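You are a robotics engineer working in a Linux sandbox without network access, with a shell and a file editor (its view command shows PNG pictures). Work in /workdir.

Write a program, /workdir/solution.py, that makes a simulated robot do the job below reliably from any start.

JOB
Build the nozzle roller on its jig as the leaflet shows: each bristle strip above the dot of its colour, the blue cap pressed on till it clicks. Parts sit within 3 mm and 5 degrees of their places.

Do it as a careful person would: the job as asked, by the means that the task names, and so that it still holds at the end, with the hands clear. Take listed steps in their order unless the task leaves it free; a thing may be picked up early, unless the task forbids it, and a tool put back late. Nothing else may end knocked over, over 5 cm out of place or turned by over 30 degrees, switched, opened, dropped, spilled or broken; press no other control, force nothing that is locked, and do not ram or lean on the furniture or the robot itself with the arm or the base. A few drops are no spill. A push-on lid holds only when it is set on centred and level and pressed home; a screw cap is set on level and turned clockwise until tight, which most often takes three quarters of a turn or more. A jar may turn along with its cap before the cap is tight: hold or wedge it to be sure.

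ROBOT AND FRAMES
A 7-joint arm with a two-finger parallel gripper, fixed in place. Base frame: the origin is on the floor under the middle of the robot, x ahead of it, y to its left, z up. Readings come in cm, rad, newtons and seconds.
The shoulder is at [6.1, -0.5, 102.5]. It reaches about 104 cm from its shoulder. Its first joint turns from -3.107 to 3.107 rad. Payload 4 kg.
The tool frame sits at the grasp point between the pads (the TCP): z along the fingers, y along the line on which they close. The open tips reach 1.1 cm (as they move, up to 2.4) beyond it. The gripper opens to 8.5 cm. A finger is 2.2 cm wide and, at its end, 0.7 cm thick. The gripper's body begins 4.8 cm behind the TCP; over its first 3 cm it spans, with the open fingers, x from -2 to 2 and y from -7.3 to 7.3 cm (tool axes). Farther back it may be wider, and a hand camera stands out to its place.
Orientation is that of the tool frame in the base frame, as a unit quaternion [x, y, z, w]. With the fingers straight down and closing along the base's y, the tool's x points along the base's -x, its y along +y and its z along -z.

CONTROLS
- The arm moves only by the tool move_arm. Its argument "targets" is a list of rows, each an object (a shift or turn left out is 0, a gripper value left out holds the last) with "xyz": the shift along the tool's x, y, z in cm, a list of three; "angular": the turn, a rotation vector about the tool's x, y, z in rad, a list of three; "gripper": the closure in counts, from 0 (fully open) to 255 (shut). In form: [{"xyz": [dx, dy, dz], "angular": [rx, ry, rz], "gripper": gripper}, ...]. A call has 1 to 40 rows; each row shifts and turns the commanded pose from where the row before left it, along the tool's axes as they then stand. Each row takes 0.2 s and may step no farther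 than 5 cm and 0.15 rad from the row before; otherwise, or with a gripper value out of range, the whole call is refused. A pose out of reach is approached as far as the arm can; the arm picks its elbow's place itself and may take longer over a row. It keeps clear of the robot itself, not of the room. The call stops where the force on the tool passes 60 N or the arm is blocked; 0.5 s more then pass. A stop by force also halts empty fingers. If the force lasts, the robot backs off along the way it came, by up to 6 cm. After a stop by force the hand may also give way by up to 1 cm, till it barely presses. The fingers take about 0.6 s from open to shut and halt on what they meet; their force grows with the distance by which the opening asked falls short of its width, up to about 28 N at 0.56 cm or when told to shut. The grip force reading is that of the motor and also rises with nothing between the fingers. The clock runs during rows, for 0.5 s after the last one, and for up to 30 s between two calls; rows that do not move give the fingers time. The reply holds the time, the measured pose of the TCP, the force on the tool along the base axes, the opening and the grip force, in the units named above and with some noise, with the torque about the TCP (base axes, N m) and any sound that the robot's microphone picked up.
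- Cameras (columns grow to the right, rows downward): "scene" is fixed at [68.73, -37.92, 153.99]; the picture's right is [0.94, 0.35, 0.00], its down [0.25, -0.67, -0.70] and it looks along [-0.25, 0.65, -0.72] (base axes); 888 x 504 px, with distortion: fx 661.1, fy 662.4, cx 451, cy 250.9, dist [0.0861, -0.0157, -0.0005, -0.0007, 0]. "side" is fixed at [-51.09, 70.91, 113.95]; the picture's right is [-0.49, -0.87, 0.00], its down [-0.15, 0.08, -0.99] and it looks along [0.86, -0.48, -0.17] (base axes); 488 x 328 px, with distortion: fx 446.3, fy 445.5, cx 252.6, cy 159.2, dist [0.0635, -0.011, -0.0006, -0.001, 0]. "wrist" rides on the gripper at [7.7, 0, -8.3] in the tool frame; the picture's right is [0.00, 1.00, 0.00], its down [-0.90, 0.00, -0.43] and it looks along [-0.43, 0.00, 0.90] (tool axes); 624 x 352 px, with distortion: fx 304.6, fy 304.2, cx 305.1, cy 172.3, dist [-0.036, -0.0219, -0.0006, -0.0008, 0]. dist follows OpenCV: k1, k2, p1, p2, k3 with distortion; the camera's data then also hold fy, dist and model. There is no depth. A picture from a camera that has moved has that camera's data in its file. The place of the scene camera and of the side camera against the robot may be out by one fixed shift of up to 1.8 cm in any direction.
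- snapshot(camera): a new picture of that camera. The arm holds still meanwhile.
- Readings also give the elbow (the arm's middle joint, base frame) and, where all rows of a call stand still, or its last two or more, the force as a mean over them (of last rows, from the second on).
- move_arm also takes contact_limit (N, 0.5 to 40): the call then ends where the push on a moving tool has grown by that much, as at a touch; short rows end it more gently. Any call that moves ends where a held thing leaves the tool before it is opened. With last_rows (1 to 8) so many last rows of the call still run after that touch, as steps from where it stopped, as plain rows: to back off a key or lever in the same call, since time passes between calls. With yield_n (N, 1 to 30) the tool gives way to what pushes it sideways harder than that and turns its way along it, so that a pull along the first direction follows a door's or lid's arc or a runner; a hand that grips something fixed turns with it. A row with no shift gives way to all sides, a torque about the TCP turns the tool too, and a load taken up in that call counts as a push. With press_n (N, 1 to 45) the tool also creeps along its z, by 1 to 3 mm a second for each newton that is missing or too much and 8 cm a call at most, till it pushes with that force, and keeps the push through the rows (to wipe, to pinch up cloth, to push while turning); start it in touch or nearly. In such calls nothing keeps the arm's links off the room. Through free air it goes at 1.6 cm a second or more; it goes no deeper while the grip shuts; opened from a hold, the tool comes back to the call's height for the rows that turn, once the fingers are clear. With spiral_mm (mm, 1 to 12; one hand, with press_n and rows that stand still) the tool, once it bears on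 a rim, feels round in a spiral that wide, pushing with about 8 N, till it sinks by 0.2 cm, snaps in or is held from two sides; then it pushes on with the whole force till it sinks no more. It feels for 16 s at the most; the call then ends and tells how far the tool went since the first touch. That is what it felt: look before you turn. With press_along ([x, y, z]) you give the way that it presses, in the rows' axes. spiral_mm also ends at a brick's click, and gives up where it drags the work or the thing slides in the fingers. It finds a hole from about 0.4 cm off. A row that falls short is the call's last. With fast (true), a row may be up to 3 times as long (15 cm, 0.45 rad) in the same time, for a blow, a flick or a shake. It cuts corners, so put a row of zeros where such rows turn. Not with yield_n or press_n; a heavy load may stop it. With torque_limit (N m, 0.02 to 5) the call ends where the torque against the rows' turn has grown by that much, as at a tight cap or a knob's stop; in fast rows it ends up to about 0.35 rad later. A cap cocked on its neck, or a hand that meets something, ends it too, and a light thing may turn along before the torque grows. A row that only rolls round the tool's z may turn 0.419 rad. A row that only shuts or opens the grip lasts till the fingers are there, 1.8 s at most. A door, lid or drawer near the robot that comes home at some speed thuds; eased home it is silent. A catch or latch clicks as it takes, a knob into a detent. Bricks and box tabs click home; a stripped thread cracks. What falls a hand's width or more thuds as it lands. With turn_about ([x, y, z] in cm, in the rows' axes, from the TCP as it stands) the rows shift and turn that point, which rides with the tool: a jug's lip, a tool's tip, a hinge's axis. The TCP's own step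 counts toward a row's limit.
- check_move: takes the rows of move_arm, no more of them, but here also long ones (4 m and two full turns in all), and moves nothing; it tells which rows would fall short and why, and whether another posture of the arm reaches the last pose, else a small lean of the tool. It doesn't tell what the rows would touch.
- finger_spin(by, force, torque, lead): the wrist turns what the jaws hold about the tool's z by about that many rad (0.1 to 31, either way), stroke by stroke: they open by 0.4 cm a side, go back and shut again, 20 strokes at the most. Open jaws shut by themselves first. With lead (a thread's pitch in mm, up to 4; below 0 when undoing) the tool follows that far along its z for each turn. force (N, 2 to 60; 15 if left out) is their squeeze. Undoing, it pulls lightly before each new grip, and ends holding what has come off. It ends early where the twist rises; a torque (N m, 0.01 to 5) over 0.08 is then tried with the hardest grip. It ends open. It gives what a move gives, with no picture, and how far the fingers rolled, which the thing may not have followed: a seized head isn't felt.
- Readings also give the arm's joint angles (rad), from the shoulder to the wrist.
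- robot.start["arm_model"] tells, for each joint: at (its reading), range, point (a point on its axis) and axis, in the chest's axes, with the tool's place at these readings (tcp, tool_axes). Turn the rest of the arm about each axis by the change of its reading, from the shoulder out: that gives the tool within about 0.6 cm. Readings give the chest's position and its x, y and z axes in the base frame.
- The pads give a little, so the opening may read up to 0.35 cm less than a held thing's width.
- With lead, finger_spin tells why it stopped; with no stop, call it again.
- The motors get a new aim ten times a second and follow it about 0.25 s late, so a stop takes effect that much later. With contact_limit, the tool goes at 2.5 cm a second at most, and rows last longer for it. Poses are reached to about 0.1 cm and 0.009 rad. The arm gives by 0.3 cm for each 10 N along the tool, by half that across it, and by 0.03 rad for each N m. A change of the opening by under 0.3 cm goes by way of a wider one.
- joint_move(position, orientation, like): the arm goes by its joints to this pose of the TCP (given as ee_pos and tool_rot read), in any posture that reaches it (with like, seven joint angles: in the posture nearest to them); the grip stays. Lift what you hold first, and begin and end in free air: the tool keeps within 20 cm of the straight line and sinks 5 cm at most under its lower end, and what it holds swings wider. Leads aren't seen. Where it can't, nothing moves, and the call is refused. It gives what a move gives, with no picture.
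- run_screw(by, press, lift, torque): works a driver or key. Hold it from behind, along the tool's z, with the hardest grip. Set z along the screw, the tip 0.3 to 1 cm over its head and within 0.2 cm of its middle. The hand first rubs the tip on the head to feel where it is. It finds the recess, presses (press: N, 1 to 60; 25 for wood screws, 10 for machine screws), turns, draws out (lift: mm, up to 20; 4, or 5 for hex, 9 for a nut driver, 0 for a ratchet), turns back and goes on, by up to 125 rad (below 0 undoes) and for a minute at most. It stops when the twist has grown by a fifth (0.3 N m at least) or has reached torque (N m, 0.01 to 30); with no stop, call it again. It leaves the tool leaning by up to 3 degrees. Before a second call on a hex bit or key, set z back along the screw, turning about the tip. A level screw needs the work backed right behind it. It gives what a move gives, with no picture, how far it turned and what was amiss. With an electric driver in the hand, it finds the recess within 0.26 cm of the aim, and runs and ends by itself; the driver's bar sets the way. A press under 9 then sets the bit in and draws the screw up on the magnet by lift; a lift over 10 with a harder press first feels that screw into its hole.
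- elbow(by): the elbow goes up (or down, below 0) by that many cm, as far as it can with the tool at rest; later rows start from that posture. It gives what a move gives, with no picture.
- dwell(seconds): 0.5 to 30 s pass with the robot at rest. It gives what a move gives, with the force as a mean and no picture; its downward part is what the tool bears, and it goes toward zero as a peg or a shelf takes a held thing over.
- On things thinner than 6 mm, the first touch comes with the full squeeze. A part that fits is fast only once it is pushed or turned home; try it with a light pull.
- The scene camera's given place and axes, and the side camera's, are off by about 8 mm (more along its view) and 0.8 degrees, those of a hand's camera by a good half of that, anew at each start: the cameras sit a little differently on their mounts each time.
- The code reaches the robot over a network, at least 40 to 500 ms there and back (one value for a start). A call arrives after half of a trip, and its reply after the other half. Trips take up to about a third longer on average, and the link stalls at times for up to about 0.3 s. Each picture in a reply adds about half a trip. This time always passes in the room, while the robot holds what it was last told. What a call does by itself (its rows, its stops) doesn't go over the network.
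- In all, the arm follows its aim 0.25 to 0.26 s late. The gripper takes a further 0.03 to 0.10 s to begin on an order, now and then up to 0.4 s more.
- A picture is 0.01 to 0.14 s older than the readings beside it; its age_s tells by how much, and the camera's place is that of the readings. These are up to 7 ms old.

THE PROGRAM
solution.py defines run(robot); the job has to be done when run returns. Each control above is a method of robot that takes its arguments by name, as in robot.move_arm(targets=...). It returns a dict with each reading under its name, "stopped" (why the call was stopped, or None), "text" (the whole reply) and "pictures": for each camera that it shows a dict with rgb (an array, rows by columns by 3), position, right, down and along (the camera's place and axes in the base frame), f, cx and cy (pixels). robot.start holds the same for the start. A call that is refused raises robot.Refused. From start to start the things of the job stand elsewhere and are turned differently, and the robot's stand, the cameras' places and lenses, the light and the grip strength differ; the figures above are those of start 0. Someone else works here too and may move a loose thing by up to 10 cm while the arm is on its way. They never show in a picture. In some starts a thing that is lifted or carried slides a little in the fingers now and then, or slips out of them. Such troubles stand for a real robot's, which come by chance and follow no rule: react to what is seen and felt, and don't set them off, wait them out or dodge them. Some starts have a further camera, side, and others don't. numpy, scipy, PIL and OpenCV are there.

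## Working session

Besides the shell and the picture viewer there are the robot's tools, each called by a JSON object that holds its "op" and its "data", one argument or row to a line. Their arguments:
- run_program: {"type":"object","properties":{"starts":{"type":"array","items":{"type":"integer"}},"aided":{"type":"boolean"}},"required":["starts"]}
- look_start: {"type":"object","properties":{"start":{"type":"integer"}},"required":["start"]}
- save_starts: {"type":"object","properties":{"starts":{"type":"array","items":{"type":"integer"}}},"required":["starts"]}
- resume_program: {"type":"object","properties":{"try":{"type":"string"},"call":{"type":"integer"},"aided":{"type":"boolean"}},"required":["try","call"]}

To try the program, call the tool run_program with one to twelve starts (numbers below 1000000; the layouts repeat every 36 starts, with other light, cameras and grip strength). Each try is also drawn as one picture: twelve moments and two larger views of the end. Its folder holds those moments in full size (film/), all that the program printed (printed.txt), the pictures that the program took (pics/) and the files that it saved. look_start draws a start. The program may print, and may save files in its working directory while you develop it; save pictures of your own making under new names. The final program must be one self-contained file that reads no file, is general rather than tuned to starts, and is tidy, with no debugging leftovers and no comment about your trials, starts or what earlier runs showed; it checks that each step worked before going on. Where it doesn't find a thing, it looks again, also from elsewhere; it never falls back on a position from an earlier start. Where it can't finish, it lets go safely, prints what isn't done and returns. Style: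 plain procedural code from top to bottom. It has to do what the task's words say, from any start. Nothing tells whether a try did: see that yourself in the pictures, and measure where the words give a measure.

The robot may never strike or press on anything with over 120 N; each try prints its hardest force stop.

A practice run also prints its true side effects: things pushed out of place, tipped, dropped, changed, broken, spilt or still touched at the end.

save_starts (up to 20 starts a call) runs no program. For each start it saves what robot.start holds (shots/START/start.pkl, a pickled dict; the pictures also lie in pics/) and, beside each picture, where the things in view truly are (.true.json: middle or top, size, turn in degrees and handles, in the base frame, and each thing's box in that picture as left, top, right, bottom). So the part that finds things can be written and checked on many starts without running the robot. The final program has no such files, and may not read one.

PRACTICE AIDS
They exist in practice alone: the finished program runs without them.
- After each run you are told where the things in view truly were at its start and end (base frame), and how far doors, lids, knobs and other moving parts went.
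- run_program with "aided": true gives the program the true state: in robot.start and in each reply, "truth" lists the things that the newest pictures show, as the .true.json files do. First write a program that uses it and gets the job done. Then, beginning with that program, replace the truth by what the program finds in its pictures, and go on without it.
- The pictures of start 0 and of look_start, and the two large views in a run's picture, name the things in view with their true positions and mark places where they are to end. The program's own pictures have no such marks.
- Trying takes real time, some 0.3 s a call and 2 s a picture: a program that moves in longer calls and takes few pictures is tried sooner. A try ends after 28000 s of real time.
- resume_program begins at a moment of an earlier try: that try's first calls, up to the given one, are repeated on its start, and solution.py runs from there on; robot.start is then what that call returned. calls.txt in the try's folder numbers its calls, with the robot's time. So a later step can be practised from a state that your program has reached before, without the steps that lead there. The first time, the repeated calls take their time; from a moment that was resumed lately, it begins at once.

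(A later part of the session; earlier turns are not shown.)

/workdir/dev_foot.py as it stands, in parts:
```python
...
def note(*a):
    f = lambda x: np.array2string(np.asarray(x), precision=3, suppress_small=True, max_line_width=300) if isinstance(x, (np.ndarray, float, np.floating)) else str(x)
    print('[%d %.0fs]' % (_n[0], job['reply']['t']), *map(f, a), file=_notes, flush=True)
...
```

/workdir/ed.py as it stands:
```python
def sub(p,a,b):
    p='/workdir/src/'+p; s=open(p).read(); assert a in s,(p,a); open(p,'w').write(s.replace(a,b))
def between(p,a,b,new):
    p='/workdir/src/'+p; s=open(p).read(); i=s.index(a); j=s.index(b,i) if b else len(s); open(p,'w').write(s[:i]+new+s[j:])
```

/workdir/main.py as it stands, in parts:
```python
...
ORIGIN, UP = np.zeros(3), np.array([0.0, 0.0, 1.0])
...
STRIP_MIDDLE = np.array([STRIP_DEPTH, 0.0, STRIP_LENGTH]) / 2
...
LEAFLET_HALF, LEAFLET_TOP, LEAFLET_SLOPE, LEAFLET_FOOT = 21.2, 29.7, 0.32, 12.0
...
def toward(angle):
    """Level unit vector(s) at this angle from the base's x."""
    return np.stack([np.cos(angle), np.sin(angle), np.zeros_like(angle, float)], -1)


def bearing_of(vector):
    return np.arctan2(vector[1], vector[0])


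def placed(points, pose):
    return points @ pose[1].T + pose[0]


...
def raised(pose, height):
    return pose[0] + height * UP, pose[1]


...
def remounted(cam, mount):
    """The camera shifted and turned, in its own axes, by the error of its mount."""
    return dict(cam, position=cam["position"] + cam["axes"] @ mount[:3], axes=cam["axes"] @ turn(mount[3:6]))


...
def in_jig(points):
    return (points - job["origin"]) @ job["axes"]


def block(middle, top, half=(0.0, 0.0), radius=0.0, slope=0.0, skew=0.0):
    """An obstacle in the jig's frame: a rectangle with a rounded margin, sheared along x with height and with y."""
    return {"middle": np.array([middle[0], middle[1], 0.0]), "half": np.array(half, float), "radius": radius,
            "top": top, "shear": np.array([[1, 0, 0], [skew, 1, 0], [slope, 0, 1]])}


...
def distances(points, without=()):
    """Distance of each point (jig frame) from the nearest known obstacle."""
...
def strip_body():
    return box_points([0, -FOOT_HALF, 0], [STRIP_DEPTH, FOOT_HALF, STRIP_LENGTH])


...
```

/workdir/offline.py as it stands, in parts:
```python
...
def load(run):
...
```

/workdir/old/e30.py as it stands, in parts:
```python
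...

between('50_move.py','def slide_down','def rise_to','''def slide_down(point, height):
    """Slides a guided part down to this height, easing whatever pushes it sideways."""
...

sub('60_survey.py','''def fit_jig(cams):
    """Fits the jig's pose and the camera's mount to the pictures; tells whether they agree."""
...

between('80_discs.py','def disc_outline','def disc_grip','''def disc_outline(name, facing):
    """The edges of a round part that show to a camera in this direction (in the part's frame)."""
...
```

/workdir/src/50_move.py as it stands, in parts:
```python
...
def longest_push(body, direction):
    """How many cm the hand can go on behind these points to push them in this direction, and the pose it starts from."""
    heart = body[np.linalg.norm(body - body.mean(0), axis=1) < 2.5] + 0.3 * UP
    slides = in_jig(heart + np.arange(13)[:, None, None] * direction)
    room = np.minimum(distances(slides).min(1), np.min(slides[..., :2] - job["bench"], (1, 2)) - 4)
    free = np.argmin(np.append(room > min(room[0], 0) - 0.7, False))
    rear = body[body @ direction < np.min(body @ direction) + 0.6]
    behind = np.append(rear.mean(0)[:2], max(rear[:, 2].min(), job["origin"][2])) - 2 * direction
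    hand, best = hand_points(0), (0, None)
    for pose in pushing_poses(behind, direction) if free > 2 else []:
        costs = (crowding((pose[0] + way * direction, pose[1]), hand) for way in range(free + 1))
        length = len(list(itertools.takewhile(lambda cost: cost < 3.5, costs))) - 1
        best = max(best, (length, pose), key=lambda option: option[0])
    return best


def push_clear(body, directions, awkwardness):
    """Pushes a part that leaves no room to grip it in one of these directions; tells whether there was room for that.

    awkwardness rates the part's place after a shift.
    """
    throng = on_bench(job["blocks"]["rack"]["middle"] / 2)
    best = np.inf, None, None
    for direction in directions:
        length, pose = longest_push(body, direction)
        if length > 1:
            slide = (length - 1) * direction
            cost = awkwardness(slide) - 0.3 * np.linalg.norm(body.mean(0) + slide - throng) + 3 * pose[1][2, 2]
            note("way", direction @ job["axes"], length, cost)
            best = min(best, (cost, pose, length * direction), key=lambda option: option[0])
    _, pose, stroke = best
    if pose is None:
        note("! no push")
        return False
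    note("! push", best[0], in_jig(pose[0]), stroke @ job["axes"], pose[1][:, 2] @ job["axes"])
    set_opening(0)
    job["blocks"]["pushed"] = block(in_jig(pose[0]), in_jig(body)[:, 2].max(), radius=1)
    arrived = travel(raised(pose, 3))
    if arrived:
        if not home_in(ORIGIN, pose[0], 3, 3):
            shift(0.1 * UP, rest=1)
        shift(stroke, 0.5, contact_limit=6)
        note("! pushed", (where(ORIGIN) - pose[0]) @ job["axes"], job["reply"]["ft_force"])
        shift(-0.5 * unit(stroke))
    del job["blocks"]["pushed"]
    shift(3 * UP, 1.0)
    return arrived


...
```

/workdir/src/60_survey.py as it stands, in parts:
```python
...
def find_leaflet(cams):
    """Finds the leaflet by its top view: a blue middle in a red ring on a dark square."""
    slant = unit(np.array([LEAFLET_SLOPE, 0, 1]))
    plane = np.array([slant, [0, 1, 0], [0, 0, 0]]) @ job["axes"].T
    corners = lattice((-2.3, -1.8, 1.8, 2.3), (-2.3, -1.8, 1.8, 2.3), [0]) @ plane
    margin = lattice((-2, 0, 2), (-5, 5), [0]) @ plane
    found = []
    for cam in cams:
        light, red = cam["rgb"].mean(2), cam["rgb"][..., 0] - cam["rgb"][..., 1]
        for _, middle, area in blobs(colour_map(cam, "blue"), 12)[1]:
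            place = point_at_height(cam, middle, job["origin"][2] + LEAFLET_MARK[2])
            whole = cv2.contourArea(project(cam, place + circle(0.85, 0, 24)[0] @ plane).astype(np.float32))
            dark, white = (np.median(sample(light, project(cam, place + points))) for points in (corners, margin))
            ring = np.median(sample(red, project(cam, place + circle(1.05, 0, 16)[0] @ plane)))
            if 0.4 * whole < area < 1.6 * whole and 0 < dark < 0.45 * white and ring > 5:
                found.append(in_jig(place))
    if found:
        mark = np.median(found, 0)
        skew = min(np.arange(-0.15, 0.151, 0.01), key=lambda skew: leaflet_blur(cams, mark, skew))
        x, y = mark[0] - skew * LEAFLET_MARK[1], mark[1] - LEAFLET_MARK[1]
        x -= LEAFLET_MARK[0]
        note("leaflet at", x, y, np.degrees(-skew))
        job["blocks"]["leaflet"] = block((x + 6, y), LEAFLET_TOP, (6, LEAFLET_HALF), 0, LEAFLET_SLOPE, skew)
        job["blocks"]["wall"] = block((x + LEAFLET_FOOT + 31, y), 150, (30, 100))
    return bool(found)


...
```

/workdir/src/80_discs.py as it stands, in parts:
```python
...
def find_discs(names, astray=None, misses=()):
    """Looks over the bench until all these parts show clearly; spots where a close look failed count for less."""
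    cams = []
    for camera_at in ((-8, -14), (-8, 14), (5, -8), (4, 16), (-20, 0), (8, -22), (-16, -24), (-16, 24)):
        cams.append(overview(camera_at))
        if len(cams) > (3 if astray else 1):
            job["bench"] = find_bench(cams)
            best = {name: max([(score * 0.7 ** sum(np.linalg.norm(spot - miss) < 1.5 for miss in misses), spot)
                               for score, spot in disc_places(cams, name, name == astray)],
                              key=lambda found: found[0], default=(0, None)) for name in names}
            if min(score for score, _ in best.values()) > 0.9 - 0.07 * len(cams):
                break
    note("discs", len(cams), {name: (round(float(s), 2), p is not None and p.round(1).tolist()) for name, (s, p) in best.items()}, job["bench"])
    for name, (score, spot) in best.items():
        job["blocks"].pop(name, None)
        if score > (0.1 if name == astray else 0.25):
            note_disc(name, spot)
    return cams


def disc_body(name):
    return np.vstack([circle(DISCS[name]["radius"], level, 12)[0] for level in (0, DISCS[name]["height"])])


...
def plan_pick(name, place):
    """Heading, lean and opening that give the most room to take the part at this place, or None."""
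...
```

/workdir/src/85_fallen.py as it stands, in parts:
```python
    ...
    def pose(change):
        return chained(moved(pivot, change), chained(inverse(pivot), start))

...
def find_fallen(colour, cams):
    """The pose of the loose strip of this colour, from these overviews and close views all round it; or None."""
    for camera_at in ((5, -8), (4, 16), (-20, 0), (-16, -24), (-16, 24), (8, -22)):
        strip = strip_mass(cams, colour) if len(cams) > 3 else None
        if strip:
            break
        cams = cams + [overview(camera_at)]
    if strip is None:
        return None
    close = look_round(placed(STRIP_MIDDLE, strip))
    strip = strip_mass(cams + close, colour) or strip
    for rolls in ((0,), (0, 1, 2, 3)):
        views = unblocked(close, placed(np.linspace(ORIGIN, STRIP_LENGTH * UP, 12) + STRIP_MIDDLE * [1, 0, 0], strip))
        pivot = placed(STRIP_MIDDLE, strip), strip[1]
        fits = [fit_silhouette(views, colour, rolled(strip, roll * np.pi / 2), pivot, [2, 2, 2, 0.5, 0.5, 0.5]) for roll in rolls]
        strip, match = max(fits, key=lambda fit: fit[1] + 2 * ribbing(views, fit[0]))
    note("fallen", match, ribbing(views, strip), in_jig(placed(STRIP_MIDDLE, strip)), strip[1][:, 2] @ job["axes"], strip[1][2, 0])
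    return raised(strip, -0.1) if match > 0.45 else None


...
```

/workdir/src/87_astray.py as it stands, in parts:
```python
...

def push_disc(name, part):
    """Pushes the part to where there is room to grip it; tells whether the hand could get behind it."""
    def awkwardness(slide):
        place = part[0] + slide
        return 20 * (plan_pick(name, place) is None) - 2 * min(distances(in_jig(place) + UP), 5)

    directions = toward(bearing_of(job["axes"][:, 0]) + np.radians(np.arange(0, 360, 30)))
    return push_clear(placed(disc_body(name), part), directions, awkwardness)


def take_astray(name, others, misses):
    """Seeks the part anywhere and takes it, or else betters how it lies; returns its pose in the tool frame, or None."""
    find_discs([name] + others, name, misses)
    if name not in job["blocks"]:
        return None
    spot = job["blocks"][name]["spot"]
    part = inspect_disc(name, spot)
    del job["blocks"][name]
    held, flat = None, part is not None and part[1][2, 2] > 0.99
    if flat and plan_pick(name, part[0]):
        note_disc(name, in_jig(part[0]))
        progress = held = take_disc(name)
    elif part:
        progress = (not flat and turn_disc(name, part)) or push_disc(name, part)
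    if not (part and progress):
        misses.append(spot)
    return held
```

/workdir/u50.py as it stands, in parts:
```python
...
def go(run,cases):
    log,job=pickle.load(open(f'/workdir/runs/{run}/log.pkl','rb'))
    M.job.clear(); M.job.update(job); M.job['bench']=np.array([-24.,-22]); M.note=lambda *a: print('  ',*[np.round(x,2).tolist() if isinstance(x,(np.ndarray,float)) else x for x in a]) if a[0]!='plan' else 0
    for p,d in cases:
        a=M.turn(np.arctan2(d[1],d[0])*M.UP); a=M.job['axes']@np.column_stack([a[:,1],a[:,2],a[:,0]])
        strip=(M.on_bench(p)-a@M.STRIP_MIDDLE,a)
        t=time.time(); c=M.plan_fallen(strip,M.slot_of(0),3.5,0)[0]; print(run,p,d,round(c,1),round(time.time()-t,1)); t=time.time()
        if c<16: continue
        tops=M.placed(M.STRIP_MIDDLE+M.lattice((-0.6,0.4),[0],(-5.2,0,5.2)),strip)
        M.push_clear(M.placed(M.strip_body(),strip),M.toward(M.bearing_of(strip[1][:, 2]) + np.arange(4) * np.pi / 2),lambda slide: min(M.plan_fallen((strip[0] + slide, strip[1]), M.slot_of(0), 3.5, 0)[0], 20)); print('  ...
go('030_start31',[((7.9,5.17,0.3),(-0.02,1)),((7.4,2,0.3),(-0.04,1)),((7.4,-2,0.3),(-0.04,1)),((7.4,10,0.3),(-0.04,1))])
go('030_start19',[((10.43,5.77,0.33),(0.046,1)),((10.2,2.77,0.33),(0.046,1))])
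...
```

```bash
cd /workdir && cat > p.py <<'EOF'
from ed import *
sub('50_move.py','''    heart = body[np.linalg.norm(body - body.mean(0), axis=1) < 2.5] + 0.3 * UP
    slides = in_jig(heart + np.arange(13)[:, None, None] * direction)
''','''    slides = in_jig(body + 0.3 * UP + np.arange(13)[:, None, None] * direction)
''')
sub('50_move.py','room > min(room[0], 0) - 0.7','room > min(room[0], 0) - 0.2')
sub('50_move.py','''            cost = awkwardness(slide) - 0.3 * np.linalg.norm(body.mean(0) + slide - throng) + 3 * pose[1][2, 2]
''','''            room = np.minimum(distances(in_jig(body + slide) + UP), 5).mean()
            cost = awkwardness(slide) - 2 * room - 0.3 * np.linalg.norm(body.mean(0) + slide - throng) + 3 * pose[1][2, 2]
''')
sub('50_move.py','''    del job["blocks"]["pushed"]
''','''    del job["blocks"]["pushed"]
    job["jostled"] = True
''')
between('87_astray.py','def push_disc','def take_astray','''def push_disc(name, part):
    """Pushes the part to where there is room to grip it; tells whether the hand could get behind it."""
    directions = toward(bearing_of(job["axes"][:, 0]) + np.radians(np.arange(0, 360, 30)))
    return push_clear(placed(disc_body(name), part), directions, lambda slide: 20 * (plan_pick(name, part[0] + slide) is None))


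''')
between('85_fallen.py','        push_clear(','                   lambda','''        directions = toward(bearing_of(strip[1][:, 2]) + np.radians([-12, 0, 12, 90, 168, 180, 192, 270]))
        push_clear(placed(strip_body(), strip), directions,
''')
sub('85_fallen.py','''    return raised(strip, -0.1) if match > 0.45 else None''','''    return raised(strip, -0.1) if match > 0.45 and in_jig(placed(STRIP_MIDDLE, strip))[2] > -0.3 else None''')
sub('60_survey.py','''        job["blocks"]["wall"] = block((x + LEAFLET_FOOT + 31, y), 150, (30, 100))''','''        job["blocks"].setdefault("wall", block((x + LEAFLET_FOOT + 31, y), 150, (30, 100)))''')
sub('80_discs.py','''    note("discs", len''','''    if job.pop("jostled", False):
        find_leaflet(cams)
    note("discs", len''')
s=open('u50.py').read()
s=s.replace("M.toward(M.bearing_of(strip[1][:, 2]) + np.arange(4) * np.pi / 2)","M.toward(M.bearing_of(strip[1][:, 2]) + np.radians([-12, 0, 12, 90, 168, 180, 192, 270]))")
s=s[:s.index("go('030_start31'")]+'''go('036_start154',[((9.5,5.2,0.3),(-0.08,1)),((9.3,2,0.3),(-0.08,1)),((9,-2,0.3),(-0.08,1))])
go('036_start147',[((8.4,3.7,0.3),(-0.02,1)),((8.4,0,0.3),(-0.05,1)),((8.4,-3,0.3),(-0.05,1))])
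go('036_start19',[((10.6,5.3,0.3),(0.08,1))])
go('036_start31',[((6.8,5.7,0.3),(-0.02,1)),((6.8,15,0.3),(0,1))])
'''
open('u50.py','w').write(s)
EOF
python3 p.py; ./build.sh; cat > u56.py <<'EOF'
from offline import *
import sys,re
for run in sys.argv[1:]:
    log,job,cams=load(run); print(run,M.job['blocks']['leaflet']['middle'][:2]-[6,0],np.degrees(-M.job['blocks']['leaflet']['shear'][1,0]))
    ns=[int(re.match(r'\[(\d+)',l).group(1)) for l in open(f'runs/{run}/notes.txt') if ' discs ' in l]
    ks=[int(l.split()[3]) for l in open(f'runs/{run}/notes.txt') if ' discs ' in l]
    for n,k in list(zip(ns,ks))[::max(len(ns)//3,1)]:
        cs=[M.remounted(cams[i],job['mount']) for i in sorted(cams) if i<=n][-k:]
        print('  ',n,k,end=' '); M.find_leaflet(cs) or print('none')
EOF
(python3 u50.py 2>&1 | paste -sd' ' | sed 's/ 0[23][0-9]_/\n&/g; s/  */ /g; s/, /,/g') & python3 u56.py 036_start154 036_start147 036_start19 036_start31 034_start126 035_start171 > v/o1.txt; wait; cat v/o1.txt
```

```text
036_start154 (9.5,5.2,0.3) (-0.08,1) inf 3.4 way [-0.08,1.0,0.0] 5 11.68 way [-0.29,0.96,0.0] 4 10.98 ! push 10.98 [9.12,-4.04,2.77] [-1.14,3.83,0.0] [0.39,0.52,-0.76] t 24.8
 036_start154 (9.3,2,0.3) (-0.08,1) inf 3.7 way [-0.08,1.0,0.0] 6 11.23 way [-0.29,0.96,0.0] 6 10.79 way [-0.13,-0.99,0.0] 4 8.96 way [0.08,-1.0,0.0] 3 9.74 ! push 8.96 [8.61,9.9,2.68] [-0.52,-3.97,0.0] [0.13,0.01,-0.99] t 31.4
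 036_start154 (9,-2,0.3) (-0.08,1) inf 3.6 way [0.13,0.99,0.0] 5 10.52 way [-0.08,1.0,0.0] 9 10.42 way [-0.29,0.96,0.0] 8 11.19 way [-0.13,-0.99,0.0] 4 7.63 way [0.08,-1.0,0.0] 4 8.1 way [0.29,-0.96,0.0] 4 8.96 ! push 7.63 [8.34,6.49,2.8] [-0.52,-3.97,0.0] [0.13,-0.23,-0.96] t 44.6
 036_start147 (8.4,3.7,0.3) (-0.02,1) inf 3.9 way [0.19,0.98,0.0] 3 10.78 way [-0.02,1.0,0.0] 5 11.06 way [-0.23,0.97,0.0] 4 10.94 way [-0.19,-0.98,0.0] 3 9.44 way [0.02,-1.0,0.0] 4 9.16 way [0.23,-0.97,0.0] 2 9.59 ! push 9.16 [8.22,11.44,2.71] [0.08,-4.0,0.0] [0.11,0.09,-0.99] t 35.0
 036_start147 (8.4,0,0.3) (-0.05,1) inf 3.0 way [0.16,0.99,0.0] 6 10.82 way [-0.05,1.0,0.0] 6 10.69 way [-0.26,0.97,0.0] 6 11.16 way [-0.16,-0.99,0.0] 5 7.81 way [0.05,-1.0,0.0] 4 8.01 way [0.26,-0.97,0.0] 4 8.31 ! push 7.81 [7.73,8.4,2.71] [-0.79,-4.94,0.0] [0.06,-0.17,-0.98] t 38.4
 036_start147 (8.4,-3,0.3) (-0.05,1) inf 2.7 way [0.16,0.99,0.0] 7 10.33 way [-0.05,1.0,0.0] 8 10.11 way [-0.26,0.97,0.0] 8 12.04 way [-0.16,-0.99,0.0] 4 6.77 way [0.05,-1.0,0.0] 4 6.8 way [0.26,-0.97,0.0] 3 7.36 ! push 6.77 [7.88,5.7,2.8] [-0.64,-3.95,0.0] [0.15,-0.31,-0.94] t 43.1
 036_start19 (10.6,5.3,0.3) (0.08,1) inf 3.7 way [0.08,1.0,0.0] 5 11.31 way [-0.13,0.99,0.0] 2 11.02 way [-0.29,-0.96,0.0] 2 10.64 way [-0.08,-1.0,0.0] 3 10.9 ! push 10.64 [10.55,14.5,2.86] [-0.57,-1.92,0.0] [0.25,-0.5,-0.83] t 24.6
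 036_start31 (6.8,5.7,0.3) (-0.02,1) inf 3.4 way [0.19,0.98,0.0] 2 11.63 way [-0.02,1.0,0.0] 2 11.77 way [-0.19,-0.98,0.0] 2 11.67 ! push 11.63 [6.85,-1.1,2.75] [0.38,1.96,0.0] [0.09,-0.5,-0.86] t 24.0
 036_start31 (6.8,15,0.3) (0,1) inf 3.0 way [0.21,0.98,0.0] 3 9.04 way [0.0,1.0,0.0] 3 9.59 way [-0.0,-1.0,0.0] 6 11.2 way [0.21,-0.98,0.0] 5 10.3 ! push 9.04 [6.29,7.01,2.61] [0.62,2.93,0.0] [-0.03,0.05,-1.0] t 31.2
036_start154 [10.23004145  7.97280825] 3.4377467707849343
   50 5 leaflet at 10.21 7.957 3.438
   167 5 leaflet at 11.017 6.207 6.875
   286 5 leaflet at 12.026 4.769 8.594
   406 5 leaflet at 12.017 3.006 8.594
036_start147 [10.71672082  0.88436929] 5.156620156177405
   57 8 leaflet at 10.629 0.891 5.73
   185 5 leaflet at 10.631 0.868 5.73
   308 5 leaflet at 10.786 0.697 5.73
   429 5 leaflet at 11.729 -0.739 8.594
036_start19 [11.15370892  1.50139633] -5.156620156177421
   52 5 leaflet at 11.065 1.495 -4.584
   151 5 leaflet at 12.09 -1.733 -0.573
   240 5 leaflet at 12.4 -2.826 1.146
   320 5 leaflet at 12.39 -2.81 1.146
036_start31 [9.63101996 7.53153918] -5.156620156177421
   47 3 leaflet at 9.6 7.539 -5.157
   167 5 leaflet at 9.582 7.557 -5.157
   287 5 leaflet at 9.606 7.554 -5.157
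   396 5 leaflet at 9.59 7.551 -5.157
034_start126 [14.21883995  0.33301444] -7.951386703658792e-15
   97 4 leaflet at 14.102 0.331 0.573
   129 4 leaflet at 14.142 0.288 0.573
   211 4 leaflet at 14.138 0.297 0.573
   246 4 leaflet at 14.116 0.31 0.573
   273 4 leaflet at 14.136 0.315 0.573
035_start171 [12.46136291  1.2711302 ] 0.5729577951308158
   53 5 leaflet at 12.441 1.286 0.573
   85 4 leaflet at 12.459 1.241 0.573
   207 4 leaflet at 12.46 1.237 0.573
```

```bash
cd /workdir && ls && wc -l src/* && cat build.sh && cat dev_s.py
```

```text
__pycache__
base.py
build.sh
cam.py
dev_d.py
dev_drop.py
dev_foot.py
dev_s.py
dev_t.py
dev_x.py
ed.py
lay.py
main.py
mkres.py
nb.sh
nn.sh
offline.py
old
p.py
pics
runs
sheet.py
shots
sm.py
sm.sh
solution.py
src
start0
truth.py
u28.py
u30.py
u31.py
u32.py
u33.py
u34.py
u35.py
u36.py
u37.py
u40.py
u41.py
u42.py
u43.py
u44.py
u45.py
u46.py
u47.py
u48.py
u49.py
u50.py
u51.py
u52.py
u53.py
u54.py
u55.py
u56.py
v
   13 src/10_head.py
   41 src/15_const.py
   74 src/20_geom.py
  111 src/30_pics.py
   26 src/35_fit.py
  142 src/40_room.py
  317 src/50_move.py
  312 src/60_survey.py
  176 src/70_strips.py
  283 src/80_discs.py
  223 src/85_fallen.py
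  116 src/87_astray.py
   75 src/90_run.py
 1909 total
#!/bin/bash
cd /workdir
cat src/*.py > main.py
if [ "$1" = final ]; then grep -v '^ *note(' main.py > solution.py; else cat main.py dev_foot.py > solution.py; fi
python3 -m py_compile solution.py

_take_strip = take_strip
_done = set()
def take_strip(index, slot):
    first = index not in _done; _done.add(index)
    need(index == 0, 'test over')
    held = _take_strip(index, slot)
    if first and held:
        foot = job['blocks']['leaflet']['middle'][0] - 6
        pose = on_bench([min(7.3, (5.5 + foot) / 2), -1.5, 2.0]), job['axes'] @ turn([-0.45, 0, 0]) @ turn(np.pi * UP)
        travel(chained(pose, inverse(held)), placed(strip_body(), held)); set_opening(2.0); rise_to(30)
        return None
    return held
```

```bash
cd /workdir && cat src/10_head* src/15_const* src/20_geom* src/30_pics* src/35_fit*
```

```text
"""Builds the nozzle roller: four bristle strips, guard, pulley, bearing and cap.

Lengths are in cm, angles in rad, forces in N. A pose is a pair (position, rotation matrix).
"""
import itertools

import cv2
import numpy as np
from scipy import ndimage
from scipy.optimize import least_squares
from scipy.spatial.transform import Rotation

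ORIGIN, UP = np.zeros(3), np.array([0.0, 0.0, 1.0])

# Sizes of the workpieces and fixtures; heights count from the bench top.
BENCH_HEIGHT = 72.0             # first guess only, the jig fit measures it
PLATE_HALF, PLATE_TOP = 5.5, 1.2
DOT_CIRCLE, DOT_RADIUS = 3.7, 0.81
CORE_RADIUS, CORE_FOOT, CORE_TOP = 1.77, 2.2, 14.2
SHAFT_RADIUS, SHAFT_TOP = 0.4, 18.0
SLOT_FLOOR, SLOT_HALF, NECK_HALF = 0.92, 0.467, 0.25
STRIP_LENGTH, STRIP_DEPTH, FOOT_HALF, FOOT_THICK = 11.9, 2.3, 0.41, 0.23
WEB_HALF, WEB_DEPTH, BRISTLE_INSET = 0.21, 1.1, 0.3
STRIP_RADIUS = 0.98             # from the core's axis to the back of a seated strip
STRIP_PINCH = np.array([1.75, 0.0, 10.4])     # the middle of the patch that the pads hold
STRIP_MIDDLE = np.array([STRIP_DEPTH, 0.0, STRIP_LENGTH]) / 2
RACK_TOP, RACK_STRIP_TOP = 3.6, 12.5
TRAY_TOP = 2.4
NEXT_STATION = 36.0             # the hand keeps off the bench beyond this, on the rack's side
LEAFLET_HALF, LEAFLET_TOP, LEAFLET_SLOPE, LEAFLET_FOOT = 21.2, 29.7, 0.32, 12.0
LEAFLET_MARK = np.array([1.45, -10.1, 4.8])   # the blue middle of its top view, from the middle of its lower edge
DISCS = {"guard": {"radius": 2.05, "height": 0.9, "seat": 14.2},
         "pulley": {"radius": 1.41, "height": 1.2, "seat": 15.1},
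         "bearing": {"radius": 1.1, "height": 0.8, "seat": 16.3},
         "cap": {"radius": 1.52, "height": 1.8, "seat": 16.5}}
BORE_RADIUS = 0.43
SEAL_INNER, SEAL_OUTER, SEAL_TOP = 0.6, 0.94, 0.72    # the bearing's black ring

# Hue, spread of hue (degrees) and least saturation.
COLOURS = {"purple": (270, 24, 0.3), "blue": (220, 20, 0.42), "green": (135, 38, 0.3),
           "yellow": (49, 12, 0.61), "red": (358, 14, 0.45)}

# The wrist camera in the tool frame, and how far its view is tipped toward the fingers.
CAMERA_PLACE, CAMERA_TIP = np.array([7.7, 0.0, -8.3]), np.radians(25.5)

LOOK_HEIGHT = 6.0               # how far above its grasp the hand stops to look at a part
PLAN_STEP = 0.15                # grid of the bench plan on which the round parts are sought

job = {}                        # the robot, its last reply and all that has been measured


def need(condition, trouble):
    if not condition:
        raise RuntimeError(trouble)


# ---------------------------------------------------------------- geometry

def turn(vector):
    return Rotation.from_rotvec(vector).as_matrix()


def turn_of(matrix):
    return Rotation.from_matrix(matrix).as_rotvec()


def unit(vectors):
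    return vectors / np.maximum(np.linalg.norm(vectors, axis=-1, keepdims=True), 1e-9)


def wrap(angle):
    return (angle + np.pi) % (2 * np.pi) - np.pi


def toward(angle):
    """Level unit vector(s) at this angle from the base's x."""
    return np.stack([np.cos(angle), np.sin(angle), np.zeros_like(angle, float)], -1)


def bearing_of(vector):
    return np.arctan2(vector[1], vector[0])


def placed(points, pose):
    return points @ pose[1].T + pose[0]


def moved(pose, change):
    """The pose shifted and turned in its own axes."""
    return pose[0] + pose[1] @ change[:3], pose[1] @ turn(change[3:])


def raised(pose, height):
    return pose[0] + height * UP, pose[1]


def chained(outer, inner):
    """The inner pose, given in the outer one's frame, in the frame of the outer one's parent."""
    return placed(inner[0], outer), outer[1] @ inner[1]


def inverse(pose):
    return -pose[1].T @ pose[0], pose[1].T


def hand_down(heading, lean=0.0):
    """Fingers down, the camera looking toward heading; lean tips the fingers that way too."""
    return turn(heading * UP) @ turn([0.0, -lean, 0.0]) @ np.diag([-1.0, 1.0, -1.0])


def lattice(*axes):
    return np.stack(np.meshgrid(*axes, indexing="ij"), -1).reshape(-1, len(axes)).astype(float)


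def circle(radius, height, count):
    """Points and tangents of a level circle."""
    angles = (np.arange(count) + 0.5) * 2 * np.pi / count
    return radius * toward(angles) + height * UP, toward(angles + np.pi / 2)


def segment(start, end, count):
    """Points and tangents of a straight edge."""
    start, end = np.array(start, float), np.array(end, float)
    return np.linspace(start, end, count), np.tile(unit(end - start), (count, 1))


def joined(pieces):
    return tuple(np.concatenate(column) for column in zip(*pieces))


# ---------------------------------------------------------------- pictures

def camera_of(picture):
    axes = np.array([picture["right"], picture["down"], picture["along"]], float).T
    lens = np.array([[picture["f"], 0, picture["cx"]], [0, picture.get("fy", picture["f"]), picture["cy"]], [0, 0, 1]])
    return {"rgb": np.asarray(picture["rgb"], np.float32), "position": np.array(picture["position"], float),
            "axes": axes, "lens": lens, "dist": np.array(picture.get("dist", np.zeros(5)), float)}


def remounted(cam, mount):
    """The camera shifted and turned, in its own axes, by the error of its mount."""
    return dict(cam, position=cam["position"] + cam["axes"] @ mount[:3], axes=cam["axes"] @ turn(mount[3:6]))


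def project(cam, points):
    """Pixels of the points; those behind or far beside the camera land far outside the picture."""
    local = (points - cam["position"]) @ cam["axes"]
    depth = np.maximum(local[..., 2], 1e-3)
    x, y = local[..., 0] / depth, local[..., 1] / depth
    square = x * x + y * y
    k1, k2, p1, p2, k3 = cam["dist"]
    held = np.minimum(square, 2.2)
    gain = 1 + held * (k1 + held * (k2 + held * k3))
    inside = square < 2.2
    bent = np.stack([x * gain + inside * (2 * p1 * x * y + p2 * (square + 2 * x * x)),
                     y * gain + inside * (p1 * (square + 2 * y * y) + 2 * p2 * x * y)], -1)
    return np.clip(bent * np.diag(cam["lens"])[:2] + cam["lens"][:2, 2], -5000, 5000)


def point_at_height(cam, pixel, height):
    flat = cv2.undistortPoints(np.array([[pixel]], float), cam["lens"], cam["dist"])[0, 0]
    ray = cam["axes"] @ np.append(flat, 1.0)
    return cam["position"] + ray * (height - cam["position"][2]) / min(ray[2], -0.02)


def sample(image, pixels):
    """The image's values at these pixels; zero outside it."""
    flat = pixels.reshape(-1, 2).astype(np.float32)
    count = len(flat)
    flat = np.vstack([flat, np.zeros((-count % 1000, 2), np.float32)]).reshape(-1, 1000, 2)
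    values = cv2.remap(np.asarray(image, np.float32), flat, None, cv2.INTER_LINEAR)
    return values.reshape(-1, *image.shape[2:])[:count].reshape(pixels.shape[:-1] + image.shape[2:])


def in_frame(cam, pixels, margin=4):
    rows, columns = cam["rgb"].shape[:2]
    return np.all((pixels > margin) & (pixels < np.array([columns, rows]) - 1 - margin), -1)


def colour_map(cam, name, slack=0.0):
    """How surely each pixel has this colour, from 0 to 1; slack admits paler shades."""
    hue, saturation, value = cv2.split(cv2.cvtColor(cam["rgb"], cv2.COLOR_RGB2HSV))
    middle, spread, least = COLOURS[name]
    off = np.abs((hue - middle + 180) % 360 - 180)
    return (np.clip((spread - off) / 4 + 0.5, 0, 1) * np.clip((saturation + slack - least) / 0.12 + 0.5, 0, 1)
            * np.clip((value - 18) / 12, 0, 1))


def blobs(weights, least):
    """Label picture and (label, middle pixel, area) of the patches with at least so many pixels."""
    count, labels, stats, middles = cv2.connectedComponentsWithStats((weights > 0.5).astype(np.uint8))
    return labels, [(i, middles[i], stats[i, 4]) for i in range(1, count) if stats[i, 4] >= least]


def outline_mask(cam, points):
    """The pixels that the convex body round these points covers."""
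    mask = np.zeros(cam["rgb"].shape[:2], np.uint8)
    ahead = points[(points - cam["position"]) @ cam["axes"][:, 2] > 1]
    if len(ahead) > 2:
        cv2.fillConvexPoly(mask, cv2.convexHull(np.round(project(cam, ahead)).astype(np.int32)), 1)
    return mask


def image_normals(cam, points, tangents):
    pixels = project(cam, points)
    along = unit(project(cam, points + 0.02 * tangents) - pixels)
    return pixels, along, along[..., ::-1] * [1, -1]


def nearest_edges(cam, points, tangents, reach):
    """For each model point: the strongest edge across it within reach pixels, its normal and its contrast."""
    pixels, along, normal = image_normals(cam, points, tangents)
    steps = np.arange(-reach - 1.5, reach + 1.51, 0.25)
    line = pixels[:, None] + steps[None, :, None] * normal[:, None]
    profile = np.mean([sample(cam["rgb"], line + side * along[:, None]) for side in (-0.7, 0, 0.7)], 0)
    slope = np.linalg.norm(profile[:, 6:] - profile[:, :-6], axis=2)
    steps = steps[3:-3]
    peak = np.argmax((slope * (1 - 0.25 * (steps / reach) ** 2))[:, 3:-3], 1) + 3
    near = np.take_along_axis(slope, peak[:, None] + np.arange(-3, 4), 1)
    weights = np.maximum(near - 0.75 * near[:, 3:4], 0) + 1e-6
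    offset = steps[peak] + 0.25 * (weights @ np.arange(-3, 4)) / weights.sum(1)
    contrast = near[:, 3] * (near[:, 3] > np.maximum(near[:, 0], near[:, 6])) * in_frame(cam, pixels)
    return pixels + offset[:, None] * normal, normal, contrast


def colour_balance(rgb):
    """Gains that make the picture's bright, plain surfaces grey."""
    pixels = rgb[::3, ::3].reshape(-1, 3) + 1
    light = pixels.mean(1)
    chosen = (light > np.percentile(light, 45)) & (pixels.max(1) < 253)
    if chosen.sum() < 100:
        return np.ones(3, np.float32)
    return (1 / np.median(pixels[chosen] / light[chosen, None], 0)).astype(np.float32)


def unhidden(cam, names):
    """The pixels that neither the fingers nor these obstacles cover."""
    covered = sum(outline_mask(cam, block_corners(job["blocks"][name])) for name in names if name in job["blocks"])
    return (cam["free"] & (covered == 0)).astype(np.float32)


def overlays(cam, points, pose, changes):
    """The pixels of the points for each of these changes to their pose."""
    return project(cam, placed(np.einsum("cij,nj->cni", turn(changes[:, 3:]), points) + changes[:, None, :3], pose))


def fit_outline(cam, outline, start, spread):
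    """Pulls the outline from the start pose onto the picture's edges; spread tells how free each way is.

    Returns the pose and the share of the outline that lies on edges.
    """
    points, tangents = outline
    change = np.zeros(6)
    for reach in (3.5, 2.0, 1.5):
        pose = moved(start, change)
        edges, normals, contrast = nearest_edges(cam, placed(points, pose), tangents @ pose[1].T, reach)
        good = contrast > 9

        def misfit(change):
            across = np.sum((project(cam, placed(points, moved(start, change))) - edges) * normals, 1)[good]
            return np.concatenate([0.5 * np.sign(across) * np.sqrt(np.log1p((across / 0.5) ** 2)), 0.6 * change / spread])

        fit = least_squares(misfit, change, x_scale=spread)
        change = fit.x
    return moved(start, change), np.sum(np.abs(fit.fun[:-6]) < 0.55) / len(points)
```

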